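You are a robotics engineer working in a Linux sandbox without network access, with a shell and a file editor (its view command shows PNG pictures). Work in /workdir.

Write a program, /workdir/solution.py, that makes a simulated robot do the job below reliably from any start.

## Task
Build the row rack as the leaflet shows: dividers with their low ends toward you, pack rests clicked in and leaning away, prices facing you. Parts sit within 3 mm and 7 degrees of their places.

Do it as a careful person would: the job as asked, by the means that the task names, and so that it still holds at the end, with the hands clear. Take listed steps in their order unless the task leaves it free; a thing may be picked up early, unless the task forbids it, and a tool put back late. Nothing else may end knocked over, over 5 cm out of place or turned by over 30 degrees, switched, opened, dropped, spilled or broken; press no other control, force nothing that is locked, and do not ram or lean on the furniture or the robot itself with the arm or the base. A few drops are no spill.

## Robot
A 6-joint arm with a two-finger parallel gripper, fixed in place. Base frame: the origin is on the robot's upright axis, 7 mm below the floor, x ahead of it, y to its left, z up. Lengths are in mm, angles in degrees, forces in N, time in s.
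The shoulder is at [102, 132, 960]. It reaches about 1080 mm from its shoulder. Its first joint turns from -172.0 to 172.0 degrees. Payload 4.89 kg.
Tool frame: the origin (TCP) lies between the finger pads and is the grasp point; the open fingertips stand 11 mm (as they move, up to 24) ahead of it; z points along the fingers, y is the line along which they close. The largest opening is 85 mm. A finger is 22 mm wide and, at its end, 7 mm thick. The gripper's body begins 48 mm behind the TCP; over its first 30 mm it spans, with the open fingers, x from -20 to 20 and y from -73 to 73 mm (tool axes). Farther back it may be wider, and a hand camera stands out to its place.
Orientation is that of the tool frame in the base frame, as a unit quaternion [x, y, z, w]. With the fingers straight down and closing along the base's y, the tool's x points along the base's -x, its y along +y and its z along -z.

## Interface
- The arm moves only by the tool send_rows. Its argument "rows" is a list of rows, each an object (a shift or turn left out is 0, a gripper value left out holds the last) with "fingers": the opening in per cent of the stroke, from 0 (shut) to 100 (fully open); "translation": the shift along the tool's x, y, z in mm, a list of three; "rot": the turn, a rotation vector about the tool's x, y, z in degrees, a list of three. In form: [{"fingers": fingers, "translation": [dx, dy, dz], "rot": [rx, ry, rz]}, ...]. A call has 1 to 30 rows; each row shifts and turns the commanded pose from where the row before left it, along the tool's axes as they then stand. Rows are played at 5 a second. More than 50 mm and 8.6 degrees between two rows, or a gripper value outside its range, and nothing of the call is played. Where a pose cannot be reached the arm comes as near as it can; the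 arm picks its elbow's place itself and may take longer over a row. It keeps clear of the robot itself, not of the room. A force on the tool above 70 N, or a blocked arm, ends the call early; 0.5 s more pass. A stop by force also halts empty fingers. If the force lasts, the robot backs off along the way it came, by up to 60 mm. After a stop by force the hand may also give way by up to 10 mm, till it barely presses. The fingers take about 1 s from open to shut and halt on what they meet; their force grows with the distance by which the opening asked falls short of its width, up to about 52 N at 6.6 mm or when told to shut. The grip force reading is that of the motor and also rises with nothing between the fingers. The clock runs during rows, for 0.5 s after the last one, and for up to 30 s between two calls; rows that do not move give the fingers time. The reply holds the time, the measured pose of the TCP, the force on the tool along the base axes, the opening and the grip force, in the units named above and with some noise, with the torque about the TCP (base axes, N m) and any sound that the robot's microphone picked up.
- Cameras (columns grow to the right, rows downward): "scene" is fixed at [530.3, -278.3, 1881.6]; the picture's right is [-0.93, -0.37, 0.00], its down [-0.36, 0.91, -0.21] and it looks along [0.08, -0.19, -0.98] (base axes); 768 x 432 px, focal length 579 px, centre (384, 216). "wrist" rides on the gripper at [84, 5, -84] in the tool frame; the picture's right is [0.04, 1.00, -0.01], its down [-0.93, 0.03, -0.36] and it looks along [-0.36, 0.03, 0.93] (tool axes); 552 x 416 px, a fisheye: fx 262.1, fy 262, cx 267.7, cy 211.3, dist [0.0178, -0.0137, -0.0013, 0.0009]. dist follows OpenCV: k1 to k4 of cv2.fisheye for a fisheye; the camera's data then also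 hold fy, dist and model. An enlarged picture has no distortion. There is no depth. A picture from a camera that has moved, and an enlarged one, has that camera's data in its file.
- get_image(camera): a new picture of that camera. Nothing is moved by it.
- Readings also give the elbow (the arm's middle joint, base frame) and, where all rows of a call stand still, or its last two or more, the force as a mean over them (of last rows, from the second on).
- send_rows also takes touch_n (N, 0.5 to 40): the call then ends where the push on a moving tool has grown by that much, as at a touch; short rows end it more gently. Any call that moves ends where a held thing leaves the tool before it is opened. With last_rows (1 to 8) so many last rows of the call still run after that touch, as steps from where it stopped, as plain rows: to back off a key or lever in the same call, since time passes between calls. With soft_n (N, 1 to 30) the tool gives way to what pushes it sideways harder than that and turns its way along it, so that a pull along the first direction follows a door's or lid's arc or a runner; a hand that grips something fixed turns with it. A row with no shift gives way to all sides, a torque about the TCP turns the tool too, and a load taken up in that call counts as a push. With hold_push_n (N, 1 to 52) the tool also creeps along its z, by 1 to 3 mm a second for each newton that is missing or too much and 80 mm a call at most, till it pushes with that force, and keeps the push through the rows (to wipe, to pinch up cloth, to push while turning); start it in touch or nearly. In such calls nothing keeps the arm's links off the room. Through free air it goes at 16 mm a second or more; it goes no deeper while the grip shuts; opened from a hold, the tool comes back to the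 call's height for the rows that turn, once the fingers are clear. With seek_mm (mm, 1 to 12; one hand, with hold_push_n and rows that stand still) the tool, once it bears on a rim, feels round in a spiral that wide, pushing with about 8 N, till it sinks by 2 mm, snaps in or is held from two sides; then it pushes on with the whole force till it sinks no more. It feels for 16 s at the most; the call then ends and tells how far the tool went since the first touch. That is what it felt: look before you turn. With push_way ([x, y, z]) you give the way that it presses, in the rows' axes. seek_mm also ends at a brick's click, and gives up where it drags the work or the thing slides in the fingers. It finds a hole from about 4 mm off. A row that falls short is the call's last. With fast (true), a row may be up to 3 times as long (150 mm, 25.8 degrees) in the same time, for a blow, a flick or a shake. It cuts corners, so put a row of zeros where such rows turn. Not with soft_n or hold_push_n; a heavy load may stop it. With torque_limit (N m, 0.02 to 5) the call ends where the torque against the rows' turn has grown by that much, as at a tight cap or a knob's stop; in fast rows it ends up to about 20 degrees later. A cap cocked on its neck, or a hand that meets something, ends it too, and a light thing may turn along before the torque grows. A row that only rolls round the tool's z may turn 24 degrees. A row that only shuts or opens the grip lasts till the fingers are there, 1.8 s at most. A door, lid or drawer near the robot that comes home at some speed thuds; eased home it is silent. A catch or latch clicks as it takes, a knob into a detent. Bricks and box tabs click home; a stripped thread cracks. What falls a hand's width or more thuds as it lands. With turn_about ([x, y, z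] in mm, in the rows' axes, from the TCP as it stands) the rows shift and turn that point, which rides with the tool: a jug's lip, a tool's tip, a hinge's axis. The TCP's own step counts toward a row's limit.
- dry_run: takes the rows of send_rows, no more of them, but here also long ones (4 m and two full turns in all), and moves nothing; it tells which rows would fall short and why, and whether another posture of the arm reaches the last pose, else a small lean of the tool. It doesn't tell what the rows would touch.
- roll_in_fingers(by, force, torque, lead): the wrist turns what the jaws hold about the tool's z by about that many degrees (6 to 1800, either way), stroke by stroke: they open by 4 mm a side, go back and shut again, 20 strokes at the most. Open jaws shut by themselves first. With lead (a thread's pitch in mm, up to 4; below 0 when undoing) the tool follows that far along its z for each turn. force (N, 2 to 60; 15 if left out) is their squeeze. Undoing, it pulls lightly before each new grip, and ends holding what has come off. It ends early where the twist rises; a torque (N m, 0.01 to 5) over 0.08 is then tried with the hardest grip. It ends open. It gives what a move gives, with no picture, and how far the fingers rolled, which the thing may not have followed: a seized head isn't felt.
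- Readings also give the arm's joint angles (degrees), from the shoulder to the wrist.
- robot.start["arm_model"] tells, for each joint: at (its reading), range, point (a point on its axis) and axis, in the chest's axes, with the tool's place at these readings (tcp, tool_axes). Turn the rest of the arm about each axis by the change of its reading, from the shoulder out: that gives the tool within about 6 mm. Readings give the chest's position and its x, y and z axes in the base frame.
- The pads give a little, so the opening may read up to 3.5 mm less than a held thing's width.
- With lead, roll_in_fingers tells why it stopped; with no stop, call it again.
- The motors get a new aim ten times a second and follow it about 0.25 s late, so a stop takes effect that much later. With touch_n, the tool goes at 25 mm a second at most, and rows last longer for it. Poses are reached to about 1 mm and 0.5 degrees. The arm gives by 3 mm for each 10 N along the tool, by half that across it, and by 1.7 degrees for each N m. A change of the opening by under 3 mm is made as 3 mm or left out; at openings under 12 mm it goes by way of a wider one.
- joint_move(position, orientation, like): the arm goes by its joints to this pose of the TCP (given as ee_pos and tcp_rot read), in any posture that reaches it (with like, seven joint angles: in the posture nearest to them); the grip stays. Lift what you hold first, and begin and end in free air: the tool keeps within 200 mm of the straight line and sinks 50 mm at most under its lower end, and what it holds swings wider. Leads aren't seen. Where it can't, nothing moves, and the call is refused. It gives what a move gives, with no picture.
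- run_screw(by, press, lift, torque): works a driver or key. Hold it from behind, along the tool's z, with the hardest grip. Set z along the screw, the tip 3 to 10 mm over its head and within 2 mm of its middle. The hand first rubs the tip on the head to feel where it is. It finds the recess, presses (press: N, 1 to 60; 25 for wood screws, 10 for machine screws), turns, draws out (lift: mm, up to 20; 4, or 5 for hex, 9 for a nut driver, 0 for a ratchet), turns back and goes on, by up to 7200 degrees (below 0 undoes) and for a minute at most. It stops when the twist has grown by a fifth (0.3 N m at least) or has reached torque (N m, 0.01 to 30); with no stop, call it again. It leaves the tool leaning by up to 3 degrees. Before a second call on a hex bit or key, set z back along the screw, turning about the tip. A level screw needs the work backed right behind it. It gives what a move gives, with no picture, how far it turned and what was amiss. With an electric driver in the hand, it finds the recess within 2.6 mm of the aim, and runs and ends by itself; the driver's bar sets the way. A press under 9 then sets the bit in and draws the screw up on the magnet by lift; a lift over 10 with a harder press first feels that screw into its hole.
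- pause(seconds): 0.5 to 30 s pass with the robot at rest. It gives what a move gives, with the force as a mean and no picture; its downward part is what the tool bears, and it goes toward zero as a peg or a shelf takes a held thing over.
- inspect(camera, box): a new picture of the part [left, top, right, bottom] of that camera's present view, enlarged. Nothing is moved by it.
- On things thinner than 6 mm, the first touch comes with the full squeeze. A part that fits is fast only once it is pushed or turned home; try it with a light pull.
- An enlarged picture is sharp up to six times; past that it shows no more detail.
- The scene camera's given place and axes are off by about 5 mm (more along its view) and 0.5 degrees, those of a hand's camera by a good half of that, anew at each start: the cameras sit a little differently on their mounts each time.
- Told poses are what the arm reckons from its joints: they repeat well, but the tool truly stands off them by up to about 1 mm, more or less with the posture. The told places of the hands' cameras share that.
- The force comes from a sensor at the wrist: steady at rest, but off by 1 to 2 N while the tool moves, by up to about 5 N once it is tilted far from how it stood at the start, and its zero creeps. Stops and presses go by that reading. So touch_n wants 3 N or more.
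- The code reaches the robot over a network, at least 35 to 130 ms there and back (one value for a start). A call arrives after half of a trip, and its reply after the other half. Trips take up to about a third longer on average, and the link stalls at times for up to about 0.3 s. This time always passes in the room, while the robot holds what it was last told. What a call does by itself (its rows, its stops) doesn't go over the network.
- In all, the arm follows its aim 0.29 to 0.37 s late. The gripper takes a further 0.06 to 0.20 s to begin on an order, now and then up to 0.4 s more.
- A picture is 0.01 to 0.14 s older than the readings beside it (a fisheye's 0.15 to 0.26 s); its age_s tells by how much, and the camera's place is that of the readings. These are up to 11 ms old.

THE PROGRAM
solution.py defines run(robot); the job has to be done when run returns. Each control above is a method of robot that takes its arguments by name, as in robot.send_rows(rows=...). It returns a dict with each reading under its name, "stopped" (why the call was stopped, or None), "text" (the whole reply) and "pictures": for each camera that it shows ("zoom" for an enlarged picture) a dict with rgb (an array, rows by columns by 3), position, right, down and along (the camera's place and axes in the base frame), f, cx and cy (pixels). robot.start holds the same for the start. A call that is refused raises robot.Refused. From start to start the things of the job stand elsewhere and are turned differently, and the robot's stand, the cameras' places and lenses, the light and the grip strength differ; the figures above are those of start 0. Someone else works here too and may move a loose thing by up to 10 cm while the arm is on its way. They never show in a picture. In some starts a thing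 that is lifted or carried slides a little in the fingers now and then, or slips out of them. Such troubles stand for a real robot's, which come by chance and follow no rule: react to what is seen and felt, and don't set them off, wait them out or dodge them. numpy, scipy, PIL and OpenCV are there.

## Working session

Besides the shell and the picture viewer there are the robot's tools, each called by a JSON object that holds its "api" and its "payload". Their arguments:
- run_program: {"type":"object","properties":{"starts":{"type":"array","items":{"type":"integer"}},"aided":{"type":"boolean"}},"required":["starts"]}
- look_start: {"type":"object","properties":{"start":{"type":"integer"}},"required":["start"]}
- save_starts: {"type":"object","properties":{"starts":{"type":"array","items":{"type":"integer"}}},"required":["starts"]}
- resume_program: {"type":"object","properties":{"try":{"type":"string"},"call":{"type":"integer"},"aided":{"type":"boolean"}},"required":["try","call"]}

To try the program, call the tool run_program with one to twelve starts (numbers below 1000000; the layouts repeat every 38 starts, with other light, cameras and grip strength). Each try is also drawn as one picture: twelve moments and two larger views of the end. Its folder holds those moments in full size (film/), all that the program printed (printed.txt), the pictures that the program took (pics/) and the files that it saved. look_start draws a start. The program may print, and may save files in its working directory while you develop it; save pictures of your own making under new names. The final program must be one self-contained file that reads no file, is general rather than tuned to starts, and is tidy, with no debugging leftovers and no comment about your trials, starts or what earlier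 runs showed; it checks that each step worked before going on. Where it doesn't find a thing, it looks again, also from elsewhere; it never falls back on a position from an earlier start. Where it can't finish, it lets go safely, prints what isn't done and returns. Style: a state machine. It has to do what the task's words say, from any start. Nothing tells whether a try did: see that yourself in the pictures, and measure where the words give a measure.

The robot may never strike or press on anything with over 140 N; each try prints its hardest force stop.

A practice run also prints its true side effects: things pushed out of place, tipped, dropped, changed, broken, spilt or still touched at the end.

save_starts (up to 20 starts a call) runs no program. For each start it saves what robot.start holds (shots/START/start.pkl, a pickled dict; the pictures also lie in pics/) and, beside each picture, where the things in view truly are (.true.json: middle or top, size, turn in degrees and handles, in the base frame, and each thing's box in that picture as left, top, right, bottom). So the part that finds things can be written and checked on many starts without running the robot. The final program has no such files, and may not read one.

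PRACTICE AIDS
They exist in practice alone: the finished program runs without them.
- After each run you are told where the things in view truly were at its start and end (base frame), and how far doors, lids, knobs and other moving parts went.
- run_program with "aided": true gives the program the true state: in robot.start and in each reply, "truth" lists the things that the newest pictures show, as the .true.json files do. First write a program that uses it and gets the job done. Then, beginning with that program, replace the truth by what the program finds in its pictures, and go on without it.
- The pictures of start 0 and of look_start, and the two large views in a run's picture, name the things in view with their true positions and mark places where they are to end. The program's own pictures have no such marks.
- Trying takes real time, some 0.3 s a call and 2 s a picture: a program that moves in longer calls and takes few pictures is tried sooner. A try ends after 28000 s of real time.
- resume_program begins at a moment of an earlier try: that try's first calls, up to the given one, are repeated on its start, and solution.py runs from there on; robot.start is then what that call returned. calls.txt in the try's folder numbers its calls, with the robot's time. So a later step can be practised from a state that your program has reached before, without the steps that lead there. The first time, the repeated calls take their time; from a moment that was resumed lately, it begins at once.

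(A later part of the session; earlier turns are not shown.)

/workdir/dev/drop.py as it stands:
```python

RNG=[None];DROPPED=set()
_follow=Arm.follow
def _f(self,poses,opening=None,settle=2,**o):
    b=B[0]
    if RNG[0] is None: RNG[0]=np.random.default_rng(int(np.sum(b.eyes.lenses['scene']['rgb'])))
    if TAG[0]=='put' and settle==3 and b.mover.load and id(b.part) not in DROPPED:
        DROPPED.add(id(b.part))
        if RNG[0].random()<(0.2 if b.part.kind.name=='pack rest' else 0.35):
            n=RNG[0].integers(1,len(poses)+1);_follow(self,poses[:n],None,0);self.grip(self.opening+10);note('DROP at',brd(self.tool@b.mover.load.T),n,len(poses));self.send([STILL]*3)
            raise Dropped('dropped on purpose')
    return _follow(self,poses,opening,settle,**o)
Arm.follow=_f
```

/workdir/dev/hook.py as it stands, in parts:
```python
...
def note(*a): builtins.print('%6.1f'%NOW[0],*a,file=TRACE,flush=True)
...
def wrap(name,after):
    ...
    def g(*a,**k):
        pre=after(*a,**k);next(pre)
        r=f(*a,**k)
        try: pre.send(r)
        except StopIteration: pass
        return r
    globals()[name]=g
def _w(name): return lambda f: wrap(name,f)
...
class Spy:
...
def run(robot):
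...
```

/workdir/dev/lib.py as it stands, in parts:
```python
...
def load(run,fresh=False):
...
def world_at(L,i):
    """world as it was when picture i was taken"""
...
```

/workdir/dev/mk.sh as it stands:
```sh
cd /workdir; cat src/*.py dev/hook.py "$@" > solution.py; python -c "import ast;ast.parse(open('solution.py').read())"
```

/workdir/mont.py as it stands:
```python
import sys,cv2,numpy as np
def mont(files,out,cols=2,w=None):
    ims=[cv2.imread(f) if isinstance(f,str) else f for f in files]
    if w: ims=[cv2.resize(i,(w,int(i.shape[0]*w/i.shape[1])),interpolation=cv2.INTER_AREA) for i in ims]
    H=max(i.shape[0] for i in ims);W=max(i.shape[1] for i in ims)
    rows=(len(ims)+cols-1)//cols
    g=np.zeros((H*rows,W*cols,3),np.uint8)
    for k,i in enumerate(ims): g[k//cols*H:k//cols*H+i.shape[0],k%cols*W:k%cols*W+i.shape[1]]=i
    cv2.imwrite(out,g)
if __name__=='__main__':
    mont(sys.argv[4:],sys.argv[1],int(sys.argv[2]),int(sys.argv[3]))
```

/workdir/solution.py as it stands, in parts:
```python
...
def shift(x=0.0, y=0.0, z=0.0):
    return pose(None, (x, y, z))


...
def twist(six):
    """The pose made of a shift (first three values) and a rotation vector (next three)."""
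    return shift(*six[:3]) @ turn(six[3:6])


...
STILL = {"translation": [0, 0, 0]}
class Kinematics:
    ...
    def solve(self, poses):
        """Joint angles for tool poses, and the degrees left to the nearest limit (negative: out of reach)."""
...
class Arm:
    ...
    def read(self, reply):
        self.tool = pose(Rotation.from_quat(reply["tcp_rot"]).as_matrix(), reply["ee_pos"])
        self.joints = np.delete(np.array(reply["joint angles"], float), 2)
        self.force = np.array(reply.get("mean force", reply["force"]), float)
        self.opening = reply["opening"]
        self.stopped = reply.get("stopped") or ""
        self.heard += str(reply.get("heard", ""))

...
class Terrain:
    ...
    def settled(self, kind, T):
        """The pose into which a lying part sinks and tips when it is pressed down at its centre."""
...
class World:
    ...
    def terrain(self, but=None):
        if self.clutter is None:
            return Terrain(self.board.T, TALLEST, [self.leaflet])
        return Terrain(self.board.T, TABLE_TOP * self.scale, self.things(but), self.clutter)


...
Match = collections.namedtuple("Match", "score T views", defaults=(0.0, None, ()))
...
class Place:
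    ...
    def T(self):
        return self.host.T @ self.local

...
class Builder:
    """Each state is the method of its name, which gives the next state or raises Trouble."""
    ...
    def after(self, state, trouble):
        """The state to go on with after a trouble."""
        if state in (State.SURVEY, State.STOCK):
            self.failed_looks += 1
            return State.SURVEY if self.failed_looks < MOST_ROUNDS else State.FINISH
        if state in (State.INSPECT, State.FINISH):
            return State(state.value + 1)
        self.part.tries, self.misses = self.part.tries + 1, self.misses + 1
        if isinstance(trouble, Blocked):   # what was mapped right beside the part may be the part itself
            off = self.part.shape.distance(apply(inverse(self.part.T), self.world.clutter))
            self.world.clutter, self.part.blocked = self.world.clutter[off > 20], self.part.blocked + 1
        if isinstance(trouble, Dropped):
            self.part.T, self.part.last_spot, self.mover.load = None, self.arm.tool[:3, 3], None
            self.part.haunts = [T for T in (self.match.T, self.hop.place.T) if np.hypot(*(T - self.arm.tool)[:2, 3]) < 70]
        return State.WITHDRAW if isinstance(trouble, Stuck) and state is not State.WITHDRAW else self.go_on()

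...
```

{"api": "run_program", "payload": {"starts": [76000,76003,76007,76009,76016,76020,76023,76027,76028,76035,76036,76037]}}

```text
start 76000: the program crashed; ended at 116 s after 99 calls; force stops 0; side effects: none; picture: runs/032_start76000/film.png
truly, at the start (base frame, mm): row divider middle [820.0, -406.0, 793.0], turned 123.0 degrees; row divider middle [781.0, -432.0, 793.0], turned 123.0 degrees; row divider middle [435.0, -659.0, 793.0], turned 123.0 degrees; row divider middle [396.0, -685.0, 793.0], turned 123.0 degrees; price fence middle [566.0, -453.0, 777.0], turned 43.0 degrees; price fence middle [466.0, -543.0, 780.0], turned 33.0 degrees; price fence middle [662.0, -414.0, 780.0], turned 33.0 degrees; pack rest middle [973.0, -484.0, 754.0], turned 90.0 degrees; pack rest middle [477.0, -850.0, 759.0], turned 20.0 degrees; pack rest middle [346.0, -770.0, 754.0], turned 134.0 degrees; row rack parts board middle [624.0, -569.0, 759.0], turned -147.0 degrees
truly, at the end (base frame, mm): row divider middle [820.0, -406.0, 793.0], turned 123.0 degrees; row divider middle [781.0, -432.0, 793.0], turned 123.0 degrees; row divider middle [435.0, -659.0, 793.0], turned 123.0 degrees; row divider middle [396.0, -685.0, 793.0], turned 123.0 degrees; price fence middle [566.0, -453.0, 777.0], turned 43.0 degrees; price fence middle [466.0, -543.0, 780.0], turned 33.0 degrees; price fence middle [662.0, -414.0, 780.0], turned 33.0 degrees; pack rest middle [973.0, -484.0, 754.0], turned 90.0 degrees; pack rest middle [477.0, -850.0, 759.0], turned 20.0 degrees; pack rest middle [346.0, -770.0, 754.0], turned 134.0 degrees; row rack base middle [642.0, -597.0, 764.0], turned -147.0 degrees; row rack parts board middle [624.0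, -569.0, 759.0], turned -147.0 degrees
Traceback (most recent call last):
  File "solution.py", line 2185, in run
    try: b.run()
         ~~~~~^^
  File "solution.py", line 1902, in run
    state = getattr(self, state.name.lower())()
  File "solution.py", line 2180, in _m
    if n=='judge' and self.place and self.part.T is not None and gap(self.place.T,self.part.T)[0]<30: note('  off place',six(inverse(self.place.T)@self.part.T))
                      ^^^^^^^^^^
AttributeError: 'Builder' object has no attribute 'place'. Did you mean: 'plan'?

start 76003: the program crashed; ended at 119 s after 98 calls; force stops 0; side effects: none; picture: runs/032_start76003/film.png
truly, at the start (base frame, mm): row divider middle [820.0, -192.0, 782.0], turned 130.0 degrees; row divider middle [783.0, -224.0, 782.0], turned 130.0 degrees; row divider middle [449.0, -508.0, 782.0], turned 130.0 degrees; row divider middle [412.0, -541.0, 782.0], turned 130.0 degrees; price fence middle [561.0, -302.0, 768.0], turned 40.0 degrees; price fence middle [467.0, -383.0, 768.0], turned 40.0 degrees; price fence middle [656.0, -221.0, 768.0], turned 40.0 degrees; pack rest middle [938.0, -242.0, 746.0], turned 107.0 degrees; pack rest middle [503.0, -668.0, 749.0], turned -102.0 degrees; pack rest middle [376.0, -594.0, 740.0], turned 45.0 degrees; yellow t-shirt middle [366.0, -769.0, 770.0], its own corners (two of the hem, then the upper outer ends) [[319.0, -699.0, 735.0], [391.0, -757.0, 735.0], [299.0, -848.0, 734.0], [385.0, -677.0, 735.0]], the middle of its top edge [370.0, -881.0, 740.0], 17% lying open
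truly, at the end (base frame, mm): row divider middle [820.0, -192.0, 782.0], turned 130.0 degrees; row divider middle [783.0, -224.0, 782.0], turned 130.0 degrees; row divider middle [449.0, -508.0, 782.0], turned 130.0 degrees; row divider middle [412.0, -541.0, 782.0], turned 130.0 degrees; price fence middle [561.0, -302.0, 768.0], turned 40.0 degrees; price fence middle [467.0, -383.0, 768.0], turned 40.0 degrees; price fence middle [656.0, -221.0, 768.0], turned 40.0 degrees; pack rest middle [938.0, -242.0, 746.0], turned 107.0 degrees; pack rest middle [503.0, -668.0, 749.0], turned -102.0 degrees; pack rest middle [376.0, -594.0, 740.0], turned 45.0 degrees; yellow t-shirt middle [366.0, -769.0, 770.0], its own corners (two of the hem, then the upper outer ends) [[319.0, -699.0, 735.0], [391.0, -757.0, 735.0], [299.0, -848.0, 734.0], [385.0, -677.0, 735.0]], the middle of its top edge [370.0, -881.0, 740.0], 17% lying open; row rack base middle [658.0, -416.0, 751.0], turned -140.0 degrees; row rack parts board middle [635.0, -389.0, 746.0], turned -140.0 degrees; row rack leaflet middle [807.0, -591.0, 867.0], turned -140.0 degrees
Traceback (most recent call last):
  File "solution.py", line 2185, in run
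    try: b.run()
         ~~~~~^^
  File "solution.py", line 1902, in run
    state = getattr(self, state.name.lower())()
  File "solution.py", line 2180, in _m
    if n=='judge' and self.place and self.part.T is not None and gap(self.place.T,self.part.T)[0]<30: note('  off place',six(inverse(self.place.T)@self.part.T))
                      ^^^^^^^^^^
AttributeError: 'Builder' object has no attribute 'place'. Did you mean: 'plan'?

start 76007: the program crashed; ended at 120 s after 98 calls; force stops 0; side effects: none; picture: runs/032_start76007/film.png
truly, at the start (base frame, mm): row divider middle [805.0, -46.0, 791.0], turned -36.0 degrees; row divider middle [777.0, -84.0, 791.0], turned -36.0 degrees; row divider middle [528.0, -433.0, 791.0], turned -36.0 degrees; row divider middle [500.0, -470.0, 791.0], turned -36.0 degrees; price fence middle [586.0, -209.0, 777.0], turned -126.0 degrees; price fence middle [514.0, -307.0, 777.0], turned -126.0 degrees; price fence middle [703.0, -110.0, 754.0], turned -126.0 degrees; pack rest middle [968.0, -84.0, 755.0], turned -76.0 degrees; pack rest middle [654.0, -600.0, 754.0], turned 153.0 degrees; pack rest middle [433.0, -511.0, 750.0], turned -131.0 degrees; glue shelf middle [581.0, -277.0, 787.0], turned -128.0 degrees
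truly, at the end (base frame, mm): row divider middle [805.0, -46.0, 791.0], turned -36.0 degrees; row divider middle [777.0, -84.0, 791.0], turned -36.0 degrees; row divider middle [528.0, -433.0, 791.0], turned -36.0 degrees; row divider middle [500.0, -470.0, 791.0], turned -36.0 degrees; price fence middle [586.0, -209.0, 777.0], turned -126.0 degrees; price fence middle [514.0, -307.0, 777.0], turned -126.0 degrees; price fence middle [703.0, -110.0, 754.0], turned -126.0 degrees; pack rest middle [968.0, -84.0, 755.0], turned -76.0 degrees; pack rest middle [654.0, -600.0, 754.0], turned 153.0 degrees; pack rest middle [433.0, -511.0, 750.0], turned -131.0 degrees; row rack leaflet middle [905.0, -422.0, 884.0], turned -126.0 degrees; row rack base middle [703.0, -293.0, 761.0], turned -126.0 degrees; row rack parts board middle [677.0, -275.0, 756.0], turned -126.0 degrees; stand plinth middle [586.0, 20.0, 812.0], turned 52.0 degrees; glue shelf middle [581.0, -277.0, 787.0], turned -128.0 degrees
Traceback (most recent call last):
  File "solution.py", line 2185, in run
    try: b.run()
         ~~~~~^^
  File "solution.py", line 1902, in run
    state = getattr(self, state.name.lower())()
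  File "solution.py", line 2180, in _m
    if n=='judge' and self.place and self.part.T is not None and gap(self.place.T,self.part.T)[0]<30: note('  off place',six(inverse(self.place.T)@self.part.T))
                      ^^^^^^^^^^
AttributeError: 'Builder' object has no attribute 'place'. Did you mean: 'plan'?

start 76009: the program crashed; ended at 114 s after 98 calls; force stops 0; side effects: none; picture: runs/032_start76009/film.png
truly, at the start (base frame, mm): row divider middle [920.0, -329.0, 792.0], turned 122.0 degrees; row divider middle [879.0, -354.0, 792.0], turned 122.0 degrees; row divider middle [509.0, -581.0, 792.0], turned 122.0 degrees; row divider middle [467.0, -607.0, 792.0], turned 122.0 degrees; price fence middle [650.0, -397.0, 777.0], turned 32.0 degrees; price fence middle [545.0, -461.0, 777.0], turned 32.0 degrees; price fence middle [755.0, -332.0, 777.0], turned 32.0 degrees; pack rest middle [959.0, -499.0, 759.0], turned 92.0 degrees; pack rest middle [510.0, -758.0, 757.0], turned -81.0 degrees; pack rest middle [203.0, -734.0, 750.0], turned -50.0 degrees; stand pillar middle [519.0, -223.0, 752.0], turned -136.0 degrees
truly, at the end (base frame, mm): row divider middle [920.0, -329.0, 792.0], turned 122.0 degrees; row divider middle [879.0, -354.0, 792.0], turned 122.0 degrees; row divider middle [509.0, -581.0, 792.0], turned 122.0 degrees; row divider middle [467.0, -607.0, 792.0], turned 122.0 degrees; price fence middle [650.0, -397.0, 777.0], turned 32.0 degrees; price fence middle [545.0, -461.0, 777.0], turned 32.0 degrees; price fence middle [755.0, -332.0, 777.0], turned 32.0 degrees; pack rest middle [959.0, -499.0, 759.0], turned 92.0 degrees; pack rest middle [510.0, -758.0, 757.0], turned -81.0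 degrees; pack rest middle [203.0, -734.0, 750.0], turned -50.0 degrees; yellow t-shirt middle [214.0, -932.0, 780.0], its own corners (two of the hem, then the upper outer ends) [[178.0, -855.0, 745.0], [241.0, -923.0, 745.0], [136.0, -999.0, 744.0], [247.0, -843.0, 744.0]], the middle of its top edge [201.0, -1043.0, 750.0], 17% lying open; glue shelf middle [290.0, -530.0, 752.0], turned 116.0 degrees; row rack leaflet middle [678.0, -824.0, 881.0], turned -148.0 degrees
Traceback (most recent call last):
  File "solution.py", line 2185, in run
    try: b.run()
         ~~~~~^^
  File "solution.py", line 1902, in run
    state = getattr(self, state.name.lower())()
  File "solution.py", line 2180, in _m
    if n=='judge' and self.place and self.part.T is not None and gap(self.place.T,self.part.T)[0]<30: note('  off place',six(inverse(self.place.T)@self.part.T))
                      ^^^^^^^^^^
AttributeError: 'Builder' object has no attribute 'place'. Did you mean: 'plan'?

start 76016: the program crashed; ended at 115 s after 98 calls; force stops 0; side effects: none; picture: runs/032_start76016/film.png
truly, at the start (base frame, mm): row divider middle [816.0, -244.0, 791.0], turned 138.0 degrees; row divider middle [785.0, -279.0, 791.0], turned 138.0 degrees; row divider middle [507.0, -585.0, 791.0], turned 138.0 degrees; row divider middle [476.0, -620.0, 791.0], turned 138.0 degrees; price fence middle [675.0, -302.0, 774.0], turned -134.0 degrees; price fence middle [580.0, -352.0, 774.0], turned 33.0 degrees; price fence middle [508.0, -465.0, 777.0], turned 48.0 degrees; pack rest middle [957.0, -296.0, 755.0], turned -125.0 degrees; pack rest middle [535.0, -732.0, 757.0], turned -165.0 degrees; pack rest middle [369.0, -592.0, 756.0], turned 75.0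 degrees
truly, at the end (base frame, mm): row divider middle [816.0, -244.0, 791.0], turned 138.0 degrees; row divider middle [785.0, -279.0, 791.0], turned 138.0 degrees; row divider middle [507.0, -585.0, 791.0], turned 138.0 degrees; row divider middle [476.0, -620.0, 791.0], turned 138.0 degrees; price fence middle [675.0, -302.0, 774.0], turned -134.0 degrees; price fence middle [580.0, -352.0, 774.0], turned 33.0 degrees; price fence middle [508.0, -465.0, 777.0], turned 48.0 degrees; pack rest middle [957.0, -296.0, 755.0], turned -125.0 degrees; pack rest middle [535.0, -732.0, 757.0], turned -165.0 degrees; pack rest middle [369.0, -592.0, 756.0], turned 75.0 degrees; row rack leaflet middle [864.0, -621.0, 869.0], turned -131.0 degrees; row rack base middle [691.0, -473.0, 761.0], turned -132.0 degrees; row rack parts board middle [667.0, -451.0, 756.0], turned -132.0 degrees
Traceback (most recent call last):
  File "solution.py", line 2185, in run
    try: b.run()
         ~~~~~^^
  File "solution.py", line 1902, in run
    state = getattr(self, state.name.lower())()
  File "solution.py", line 2180, in _m
    if n=='judge' and self.place and self.part.T is not None and gap(self.place.T,self.part.T)[0]<30: note('  off place',six(inverse(self.place.T)@self.part.T))
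                      ^^^^^^^^^^
AttributeError: 'Builder' object has no attribute 'place'. Did you mean: 'plan'?

start 76020: the program crashed; ended at 115 s after 98 calls; force stops 0; side effects: none; picture: runs/032_start76020/film.png
truly, at the start (base frame, mm): row divider middle [921.0, -196.0, 779.0], turned 136.0 degrees; row divider middle [887.0, -231.0, 779.0], turned 136.0 degrees; row divider middle [589.0, -545.0, 779.0], turned 136.0 degrees; row divider middle [556.0, -580.0, 779.0], turned 136.0 degrees; price fence middle [678.0, -330.0, 765.0], turned 46.0 degrees; price fence middle [763.0, -241.0, 765.0], turned 46.0 degrees; price fence middle [593.0, -420.0, 765.0], turned 46.0 degrees; pack rest middle [1013.0, -169.0, 738.0], turned 134.0 degrees; pack rest middle [670.0, -602.0, 754.0], turned 92.0 degrees; pack rest middle [436.0, -499.0, 742.0], turned 130.0 degrees
truly, at the end (base frame, mm): row divider middle [921.0, -196.0, 779.0], turned 136.0 degrees; row divider middle [887.0, -231.0, 779.0], turned 136.0 degrees; row divider middle [589.0, -545.0, 779.0], turned 136.0 degrees; row divider middle [556.0, -580.0, 779.0], turned 136.0 degrees; price fence middle [678.0, -330.0, 765.0], turned 46.0 degrees; price fence middle [763.0, -241.0, 765.0], turned 46.0 degrees; price fence middle [593.0, -420.0, 765.0], turned 46.0 degrees; pack rest middle [1013.0, -169.0, 738.0], turned 134.0 degrees; pack rest middle [670.0, -602.0, 754.0], turned 92.0 degrees; pack rest middle [436.0, -499.0, 742.0], turned 130.0 degrees; yellow t-shirt middle [532.0, -815.0, 768.0], its own corners (two of the hem, then the upper outer ends) [[478.0, -750.0, 732.0], [556.0, -800.0, 732.0], [474.0, -899.0, 732.0], [541.0, -721.0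, 732.0]], the middle of its top edge [548.0, -925.0, 738.0], 17% lying open; row rack base middle [785.0, -432.0, 748.0], turned -134.0 degrees; row rack parts board middle [760.0, -408.0, 743.0], turned -134.0 degrees; row rack leaflet middle [959.0, -593.0, 859.0], turned -135.0 degrees
Traceback (most recent call last):
  File "solution.py", line 2185, in run
    try: b.run()
         ~~~~~^^
  File "solution.py", line 1902, in run
    state = getattr(self, state.name.lower())()
  File "solution.py", line 2180, in _m
    if n=='judge' and self.place and self.part.T is not None and gap(self.place.T,self.part.T)[0]<30: note('  off place',six(inverse(self.place.T)@self.part.T))
                      ^^^^^^^^^^
AttributeError: 'Builder' object has no attribute 'place'. Did you mean: 'plan'?

start 76023: the program crashed; ended at 118 s after 98 calls; force stops 0; side effects: none; picture: runs/032_start76023/film.png
truly, at the start (base frame, mm): row divider middle [745.0, 429.0, 795.0], turned 169.0 degrees; row divider middle [736.0, 383.0, 795.0], turned 169.0 degrees; row divider middle [660.0, -23.0, 795.0], turned 169.0 degrees; row divider middle [651.0, -69.0, 795.0], turned 169.0 degrees; price fence middle [585.0, 88.0, 779.0], turned 78.0 degrees; price fence middle [598.0, 183.0, 779.0], turned 71.0 degrees; price fence middle [641.0, 310.0, 781.0], turned 79.0 degrees; pack rest middle [900.0, 427.0, 764.0], turned 56.0 degrees; pack rest middle [816.0, -254.0, 755.0], turned 22.0 degrees; pack rest middle [418.0, -242.0, 771.0], turned 49.0 degrees; row rack parts board middle [726.0, 175.0, 761.0], turned -101.0 degrees; row rack base middle [758.0, 169.0, 765.0], turned -101.0 degrees; glue shelf middle [393.0, 267.0, 759.0], turned 160.0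 degrees
truly, at the end (base frame, mm): row divider middle [745.0, 429.0, 795.0], turned 169.0 degrees; row divider middle [736.0, 383.0, 795.0], turned 169.0 degrees; row divider middle [660.0, -23.0, 795.0], turned 169.0 degrees; row divider middle [651.0, -69.0, 795.0], turned 169.0 degrees; price fence middle [585.0, 88.0, 779.0], turned 78.0 degrees; price fence middle [598.0, 183.0, 779.0], turned 71.0 degrees; price fence middle [641.0, 310.0, 781.0], turned 79.0 degrees; pack rest middle [900.0, 427.0, 764.0], turned 56.0 degrees; pack rest middle [816.0, -254.0, 755.0], turned 22.0 degrees; pack rest middle [418.0, -242.0, 771.0], turned 49.0 degrees; stand plinth middle [472.0, -286.0, 806.0], turned 58.0 degrees; glue stick middle [598.0, -414.0, 760.0], turned 66.0 degrees; yellow t-shirt middle [731.0, -418.0, 786.0], its own corners (two of the hem, then the upper outer ends) [[649.0, -393.0, 750.0], [742.0, -392.0, 750.0], [728.0, -521.0, 750.0], [687.0, -334.0, 750.0]], the middle of its top edge [804.0, -502.0, 756.0], 17% lying open
Traceback (most recent call last):
  File "solution.py", line 2185, in run
    try: b.run()
         ~~~~~^^
  File "solution.py", line 1902, in run
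    state = getattr(self, state.name.lower())()
  File "solution.py", line 2180, in _m
    if n=='judge' and self.place and self.part.T is not None and gap(self.place.T,self.part.T)[0]<30: note('  off place',six(inverse(self.place.T)@self.part.T))
                      ^^^^^^^^^^
AttributeError: 'Builder' object has no attribute 'place'. Did you mean: 'plan'?

start 76027: the program crashed; ended at 115 s after 98 calls; force stops 0; side effects: none; picture: runs/032_start76027/film.png
truly, at the start (base frame, mm): row divider middle [685.0, 391.0, 779.0], turned 172.0 degrees; row divider middle [679.0, 344.0, 779.0], turned 172.0 degrees; row divider middle [624.0, -71.0, 779.0], turned 172.0 degrees; row divider middle [617.0, -118.0, 779.0], turned 172.0 degrees; price fence middle [571.0, 147.0, 765.0], turned 82.0 degrees; price fence middle [587.0, 265.0, 765.0], turned 82.0 degrees; price fence middle [555.0, 30.0, 765.0], turned 82.0 degrees; pack rest middle [774.0, 319.0, 753.0], turned -145.0 degrees; pack rest middle [684.0, -187.0, 739.0], turned 85.0 degrees; pack rest middle [493.0, -163.0, 739.0], turned 45.0 degrees; row rack parts board middle [679.0, 133.0, 744.0], turned -98.0 degrees; row rack base middle [712.0, 129.0, 749.0], turned -98.0 degrees; row rack leaflet middle [955.0, 78.0, 855.0], turned -98.0 degrees
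truly, at the end (base frame, mm): row divider middle [685.0, 391.0, 779.0], turned 172.0 degrees; row divider middle [679.0, 344.0, 779.0], turned 172.0 degrees; row divider middle [624.0, -71.0, 779.0], turned 172.0 degrees; row divider middle [617.0, -118.0, 779.0], turned 172.0 degrees; price fence middle [571.0, 147.0, 765.0], turned 82.0 degrees; price fence middle [587.0, 265.0, 765.0], turned 82.0 degrees; price fence middle [555.0, 30.0, 765.0], turned 82.0 degrees; pack rest middle [774.0, 319.0, 753.0], turned -145.0 degrees; pack rest middle [684.0, -187.0, 739.0], turned 85.0 degrees; pack rest middle [493.0, -163.0, 739.0], turned 45.0 degrees; yellow t-shirt middle [734.0, -330.0, 769.0], its own corners (two of the hem, then the upper outer ends) [[652.0, -309.0, 733.0], [744.0, -303.0, 733.0], [737.0, -432.0, 733.0], [686.0, -248.0, 733.0]], the middle of its top edge [812.0, -410.0, 739.0], 17% lying open; row rack parts board middle [679.0, 133.0, 744.0], turned -98.0 degrees; row rack base middle [712.0, 129.0, 749.0], turned -98.0 degrees
Traceback (most recent call last):
  File "solution.py", line 2185, in run
    try: b.run()
         ~~~~~^^
  File "solution.py", line 1902, in run
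    state = getattr(self, state.name.lower())()
  File "solution.py", line 2180, in _m
    if n=='judge' and self.place and self.part.T is not None and gap(self.place.T,self.part.T)[0]<30: note('  off place',six(inverse(self.place.T)@self.part.T))
                      ^^^^^^^^^^
AttributeError: 'Builder' object has no attribute 'place'. Did you mean: 'plan'?

start 76028: the program crashed; ended at 112 s after 98 calls; force stops 0; side effects: none; picture: runs/032_start76028/film.png
truly, at the start (base frame, mm): row divider middle [516.0, 570.0, 777.0], turned -168.0 degrees; row divider middle [535.0, 509.0, 774.0], turned -167.0 degrees; row divider middle [608.0, 116.0, 777.0], turned -168.0 degrees; row divider middle [618.0, 70.0, 777.0], turned -168.0 degrees; price fence middle [488.0, 304.0, 763.0], turned 102.0 degrees; price fence middle [464.0, 420.0, 763.0], turned -78.0 degrees; price fence middle [528.0, 174.0, 760.0], turned -80.0 degrees; pack rest middle [607.0, 666.0, 737.0], turned -95.0 degrees; pack rest middle [693.0, 84.0, 745.0], turned -179.0 degrees; pack rest middle [479.0, 78.0, 741.0], turned 11.0 degrees; row rack parts board middle [594.0, 326.0, 742.0], turned -78.0 degrees; row rack base middle [627.0, 332.0, 747.0], turned -78.0 degrees; yellow t-shirt middle [797.0, -94.0, 767.0], its own corners (two of the hem, then the upper outer ends) [[713.0, -101.0, 732.0], [798.0, -66.0, 732.0], [833.0, -190.0, 731.0], [725.0, -33.0, 731.0]], the middle of its top edge [897.0, -144.0, 737.0], 17% lying open
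truly, at the end (base frame, mm): row divider middle [516.0, 570.0, 777.0], turned -168.0 degrees; row divider middle [535.0, 509.0, 774.0], turned -167.0 degrees; row divider middle [608.0, 116.0, 777.0], turned -168.0 degrees; row divider middle [618.0, 70.0, 777.0], turned -168.0 degrees; price fence middle [488.0, 304.0, 763.0], turned 102.0 degrees; price fence middle [528.0, 174.0, 760.0], turned -80.0 degrees; pack rest middle [607.0, 666.0, 737.0], turned -95.0 degrees; pack rest middle [693.0, 84.0, 745.0], turned -179.0 degrees; pack rest middle [479.0, 78.0, 741.0], turned 11.0 degrees; row rack base middle [627.0, 332.0, 747.0], turned -78.0 degrees; row rack parts board middle [594.0, 326.0, 742.0], turned -78.0 degrees
Traceback (most recent call last):
  File "solution.py", line 2185, in run
    try: b.run()
         ~~~~~^^
  File "solution.py", line 1902, in run
    state = getattr(self, state.name.lower())()
  File "solution.py", line 2180, in _m
    if n=='judge' and self.place and self.part.T is not None and gap(self.place.T,self.part.T)[0]<30: note('  off place',six(inverse(self.place.T)@self.part.T))
                      ^^^^^^^^^^
AttributeError: 'Builder' object has no attribute 'place'. Did you mean: 'plan'?

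start 76035: the program crashed; ended at 110 s after 98 calls; force stops 0; side effects: none; picture: runs/032_start76035/film.png
truly, at the start (base frame, mm): row divider middle [693.0, 374.0, 786.0], turned -180.0 degrees; row divider middle [693.0, 327.0, 786.0], turned -180.0 degrees; row divider middle [694.0, -83.0, 786.0], turned -180.0 degrees; row divider middle [694.0, -129.0, 786.0], turned -180.0 degrees; price fence middle [614.0, 122.0, 772.0], turned 90.0 degrees; price fence middle [614.0, 239.0, 772.0], turned -90.0 degrees; price fence middle [614.0, 6.0, 772.0], turned -90.0 degrees; pack rest middle [797.0, 421.0, 752.0], turned -172.0 degrees; pack rest middle [845.0, -179.0, 751.0], turned -1.0 degrees; pack rest middle [650.0, -198.0, 746.0], turned 88.0 degrees; glue shelf middle [389.0, -184.0, 750.0], turned -46.0 degrees
truly, at the end (base frame, mm): row divider middle [693.0, 374.0, 786.0], turned -180.0 degrees; row divider middle [693.0, 327.0, 786.0], turned -180.0 degrees; row divider middle [694.0, -83.0, 786.0], turned -180.0 degrees; row divider middle [694.0, -129.0, 786.0], turned -180.0 degrees; price fence middle [614.0, 122.0, 772.0], turned 90.0 degrees; price fence middle [614.0, 239.0, 772.0], turned -90.0 degrees; price fence middle [614.0, 6.0, 772.0], turned -90.0 degrees; pack rest middle [797.0, 421.0, 752.0], turned -172.0 degrees; pack rest middle [845.0, -179.0, 751.0], turned -1.0 degrees; pack rest middle [650.0, -198.0, 746.0], turned 88.0 degrees; yellow t-shirt middle [837.0, -329.0, 776.0], its own corners (two of the hem, then the upper outer ends) [[752.0, -320.0, 741.0], [844.0, -302.0, 741.0], [853.0, -431.0, 741.0], [781.0, -257.0, 741.0]], the middle of its top edge [925.0, -398.0, 746.0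], 17% lying open; thumb nut middle [1040.0, -204.0, 753.0], turned -158.0 degrees; glue shelf middle [389.0, -184.0, 750.0], turned -46.0 degrees; row rack base middle [754.0, 122.0, 756.0], turned -90.0 degrees; row rack parts board middle [721.0, 122.0, 752.0], turned -90.0 degrees; row rack leaflet middle [993.0, 101.0, 875.0], turned -90.0 degrees
Traceback (most recent call last):
  File "solution.py", line 2185, in run
    try: b.run()
         ~~~~~^^
  File "solution.py", line 1902, in run
    state = getattr(self, state.name.lower())()
  File "solution.py", line 2180, in _m
    if n=='judge' and self.place and self.part.T is not None and gap(self.place.T,self.part.T)[0]<30: note('  off place',six(inverse(self.place.T)@self.part.T))
                      ^^^^^^^^^^
AttributeError: 'Builder' object has no attribute 'place'. Did you mean: 'plan'?

start 76036: the program crashed; ended at 109 s after 98 calls; force stops 0; side effects: none; picture: runs/032_start76036/film.png
truly, at the start (base frame, mm): row divider middle [817.0, -242.0, 783.0], turned -51.0 degrees; row divider middle [781.0, -272.0, 783.0], turned 129.0 degrees; row divider middle [463.0, -533.0, 783.0], turned 129.0 degrees; row divider middle [427.0, -563.0, 783.0], turned 129.0 degrees; price fence middle [572.0, -341.0, 770.0], turned 39.0 degrees; price fence middle [662.0, -267.0, 770.0], turned 39.0 degrees; price fence middle [481.0, -415.0, 770.0], turned 39.0 degrees; pack rest middle [941.0, -374.0, 749.0], turned 27.0 degrees; pack rest middle [523.0, -708.0, 751.0], turned 44.0 degrees; pack rest middle [304.0, -476.0, 748.0], turned 23.0 degrees; row rack parts board middle [640.0, -424.0, 749.0], turned -141.0 degrees; row rack base middle [661.0, -449.0, 754.0],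 turned -141.0 degrees
truly, at the end (base frame, mm): row divider middle [817.0, -242.0, 783.0], turned -51.0 degrees; row divider middle [781.0, -272.0, 783.0], turned 129.0 degrees; row divider middle [463.0, -533.0, 783.0], turned 129.0 degrees; row divider middle [427.0, -563.0, 783.0], turned 129.0 degrees; price fence middle [572.0, -341.0, 770.0], turned 39.0 degrees; price fence middle [662.0, -267.0, 770.0], turned 39.0 degrees; price fence middle [481.0, -415.0, 770.0], turned 39.0 degrees; pack rest middle [941.0, -374.0, 749.0], turned 27.0 degrees; pack rest middle [523.0, -708.0, 751.0], turned 44.0 degrees; pack rest middle [304.0, -476.0, 748.0], turned 23.0 degrees; yellow t-shirt middle [363.0, -799.0, 774.0], its own corners (two of the hem, then the upper outer ends) [[318.0, -728.0, 738.0], [389.0, -787.0, 738.0], [296.0, -876.0, 738.0], [384.0, -707.0, 738.0]], the middle of its top edge [366.0, -911.0, 744.0], 17% lying open; row rack parts board middle [640.0, -424.0, 749.0], turned -141.0 degrees; row rack base middle [661.0, -449.0, 754.0], turned -141.0 degrees
Traceback (most recent call last):
  File "solution.py", line 2185, in run
    try: b.run()
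         ~~~~~^^
  File "solution.py", line 1902, in run
    state = getattr(self, state.name.lower())()
  File "solution.py", line 2180, in _m
    if n=='judge' and self.place and self.part.T is not None and gap(self.place.T,self.part.T)[0]<30: note('  off place',six(inverse(self.place.T)@self.part.T))
                      ^^^^^^^^^^
AttributeError: 'Builder' object has no attribute 'place'. Did you mean: 'plan'?

start 76037: the program crashed; ended at 112 s after 98 calls; force stops 0; side effects: none; picture: runs/032_start76037/film.png
truly, at the start (base frame, mm): row divider middle [849.0, -136.0, 789.0], turned 140.0 degrees; row divider middle [819.0, -171.0, 789.0], turned 140.0 degrees; row divider middle [555.0, -486.0, 789.0], turned -40.0 degrees; row divider middle [525.0, -521.0, 789.0], turned 140.0 degrees; price fence middle [613.0, -272.0, 772.0], turned 51.0 degrees; price fence middle [532.0, -352.0, 772.0], turned 65.0 degrees; price fence middle [701.0, -188.0, 775.0], turned 50.0 degrees; pack rest middle [983.0, -225.0, 757.0], turned 136.0 degrees; pack rest middle [552.0, -628.0, 749.0], turned -139.0 degrees; pack rest middle [425.0, -473.0, 757.0], turned 10.0 degrees; row rack parts board middle [708.0, -346.0, 755.0], turned -130.0 degrees; row rack base middle [733.0, -367.0, 759.0], turned -130.0 degrees
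truly, at the end (base frame, mm): row divider middle [849.0, -136.0, 789.0], turned 140.0 degrees; row divider middle [819.0, -171.0, 789.0], turned 140.0 degrees; row divider middle [555.0, -486.0, 789.0], turned -40.0 degrees; row divider middle [525.0, -521.0, 789.0], turned 140.0 degrees; price fence middle [613.0, -272.0, 772.0], turned 51.0 degrees; price fence middle [532.0, -352.0, 772.0], turned 65.0 degrees; price fence middle [701.0, -188.0, 775.0], turned 50.0 degrees; pack rest middle [983.0, -225.0, 757.0], turned 136.0 degrees; pack rest middle [552.0, -628.0, 749.0], turned -139.0 degrees; pack rest middle [425.0, -473.0, 757.0], turned 10.0 degrees; yellow t-shirt middle [506.0, -766.0, 780.0], its own corners (two of the hem, then the upper outer ends) [[448.0, -705.0, 744.0], [529.0, -750.0, 744.0], [453.0, -854.0, 744.0], [509.0, -672.0, 744.0]], the middle of its top edge [529.0, -876.0, 750.0], 17% lying open; row rack leaflet middle [912.0, -510.0, 868.0], turned -128.0 degrees; row rack base middle [733.0, -367.0, 759.0], turned -130.0 degrees; row rack parts board middle [708.0, -346.0, 755.0], turned -130.0 degrees
Traceback (most recent call last):
  File "solution.py", line 2185, in run
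    try: b.run()
         ~~~~~^^
  File "solution.py", line 1902, in run
    state = getattr(self, state.name.lower())()
  File "solution.py", line 2180, in _m
    if n=='judge' and self.place and self.part.T is not None and gap(self.place.T,self.part.T)[0]<30: note('  off place',six(inverse(self.place.T)@self.part.T))
                      ^^^^^^^^^^
AttributeError: 'Builder' object has no attribute 'place'. Did you mean: 'plan'?
```

```bash
cd /workdir && python - <<'EOF'
s=open('dev/hook.py').read()
s=s.replace("self.place and","self.hop and self.hop.place and").replace("self.place.T","self.hop.place.T")
s=s.replace("        except StopIteration: pass\n","        except StopIteration: pass\n        except Exception: note('HOOK Error',traceback.format_exc())\n")
open('dev/hook.py','w').write(s)
EOF
cat > dev/smoke.py <<'EOF'
# runs the built solution.py offline on a logged world with a perfect robot and stubbed vision
import sys,os
exec(open('/workdir/dev/lib.py').read())
run_,i=sys.argv[1].split(':');L=load(run_);i=int(i);os.makedirs('/tmp/smoke',exist_ok=True);os.chdir('/tmp/smoke')
exec(compile(open('/workdir/solution.py').read(),'solution.py','exec'))
class R:
    Refused=type('Refused',(Exception,),{})
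    def __init__(s): s.start=L['start'];s.T=L['log'][i]['tool'];s.o=85;s.t=0
    def dry_run(s,rows): return dict(text='')
    def send_rows(s,rows,**k):
        assert 1<=len(rows)<=30;json.dumps([rows,k]);T0=s.T;stop=None
        for r in rows:
            assert np.linalg.norm(r.get('translation',[0]))<=50 and np.linalg.norm(r.get('rot',[0]))<=8.6
            s.T=s.T@twist([*r.get('translation',(0,0,0)),*r.get('rot',(0,0,0))])
            if 'fingers' in r:
                o=r['fingers']*.85;s.o=max(o,b.part.kind.widths[b.hop.grip]) if o<s.o and len(rows)==1 else o
        if 'touch_n' in k and s.T[2,3]<T0[2,3] and k['touch_n']!=8 and (b.mover.load or k['touch_n']==4): stop='touch';s.T=shift(z=6)@s.T
        s.t+=len(rows)/5+.5
        return dict(t=s.t,text='',stopped=stop,ee_pos=s.T[:3,3],tcp_rot=Rotation.from_matrix(s.T[:3,:3]).as_quat(),force=[0,0,0],opening=s.o,heard='snap' if 'hold_push_n' in k else '',**{'joint angles':np.insert(b.arm.kinematics.solve(s.T[None])[0][0],2,0)})
r=R();hooked='Spy' in globals();b=Builder(Spy(r) if hooked else r)
if hooked: B[0]=b
b.arm.read(r.send_rows([STILL]));b.arm.aim=b.arm.tool;L['arm']=b.arm
b.world=b.mover.world=world_at(L,i)[0]
class V: index=0;eye=np.zeros(3)
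b.eyes.zoom=lambda *a:V
still_there=track_host=lambda *a:True
measure_load=fit_load=lambda v,m,*a:Match(.9,m.load.T)
look_closely=lambda m,e,p,g:Match(.9,g,[])
best_match=lambda v,w,p,g:Match(.9,g[1],[])
turn_by_price=lambda *a:None
candidates_near=lambda m,e,p,s:[m.world.terrain().settled(p.kind,shift(*s)@shift(z=100)@p.kind.lying[0])]
b.run()
EOF
sh dev/mk.sh dev/drop.py; (timeout 500 python dev/smoke.py 030_start38027:180 > /tmp/o1.txt 2>&1; cat /tmp/o1.txt; grep -vE '#|LOCATE|CHOOSE|JUDGE' /tmp/smoke/trace.txt | cut -c1-150 | head -30)
```

```text
Traceback (most recent call last):
  File "/workdir/dev/smoke.py", line 32, in <module>
    b.run()
    ~~~~~^^
  File "solution.py", line 1902, in run
  File "solution.py", line 2180, in _m
  File "solution.py", line 1932, in survey
  File "solution.py", line 1181, in survey
  File "solution.py", line 552, in whole_scene
  File "solution.py", line 2165, in f
AttributeError: 'R' object has no attribute 'get_image'
   0.0 SURVEY  real 1
```

```bash
cd /workdir && sed -i 's/^b.run()/b.survey=lambda:State.CHOOSE\nb.run()/' dev/smoke.py; (timeout 500 python dev/smoke.py 030_start38027:180 > /tmp/o1.txt 2>&1; cat /tmp/o1.txt; grep -vE '#|LOCATE|CHOOSE|JUDGE' /tmp/smoke/trace.txt | cut -c1-150 | head -24)
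```

```text
PUT: dropped on purpose
PUT: dropped on purpose
PUT: dropped on purpose
The rack is built.
   0.0 PLAN 7 real 1
   0.0   drag (8, array([  -5.7, -114.3,   25.9]), array([  -5.7, -139.3,   26.2]), np.float64(-12.0)) 13.5s
   0.0 DRAG 7 real 14
  16.1 PLAN 7 real 14
  16.1   plan 0 grip 464 w 44 cost 79 tilt 0 -> stop [209. -40.  29.] tilt 90 3.5s
  16.1 TAKE 7 real 18
  27.5   took [-0.   0.  -5.2  0.   0.   0. ]
  27.5 PUT 7 real 18
  35.4 DROP at [209.4 -39.8 116.5  69.3  69.3 -69.3] 31 34
  36.5 !! PUT: dropped on purpose
  36.5   off place [ 0. -0.  0. -0. -0. -0.]
  36.5 PLAN 7 real 18
  36.5   plan 8 grip 2 w 4 cost 0 tilt 50 -> home [-101.  -52.  -10.] tilt 40 0.6s
  36.5 TAKE 7 real 19
  50.0   took [-0.  0. -0.  0. -0.  0.]
  50.0 PUT 7 real 19
  63.1   lower True [-0. -0. -0. -0. -0.  0.]
  65.5   off place [-0. -0. -0. -0. -0.  0.]
  65.5 PLAN 8 real 19
  65.5   plan 0 grip 12 w 4 cost 0 tilt 1 -> home [  0. -52. -10.] tilt 0 0.8s
  65.5 TAKE 8 real 20
  73.5   took [-0.  0. -0.  0.  0.  0.]
  73.5 PUT 8 real 20
  75.5 DROP at [-63.7 -92.8  39.2   0.5   0.1   0. ] 4 9
```

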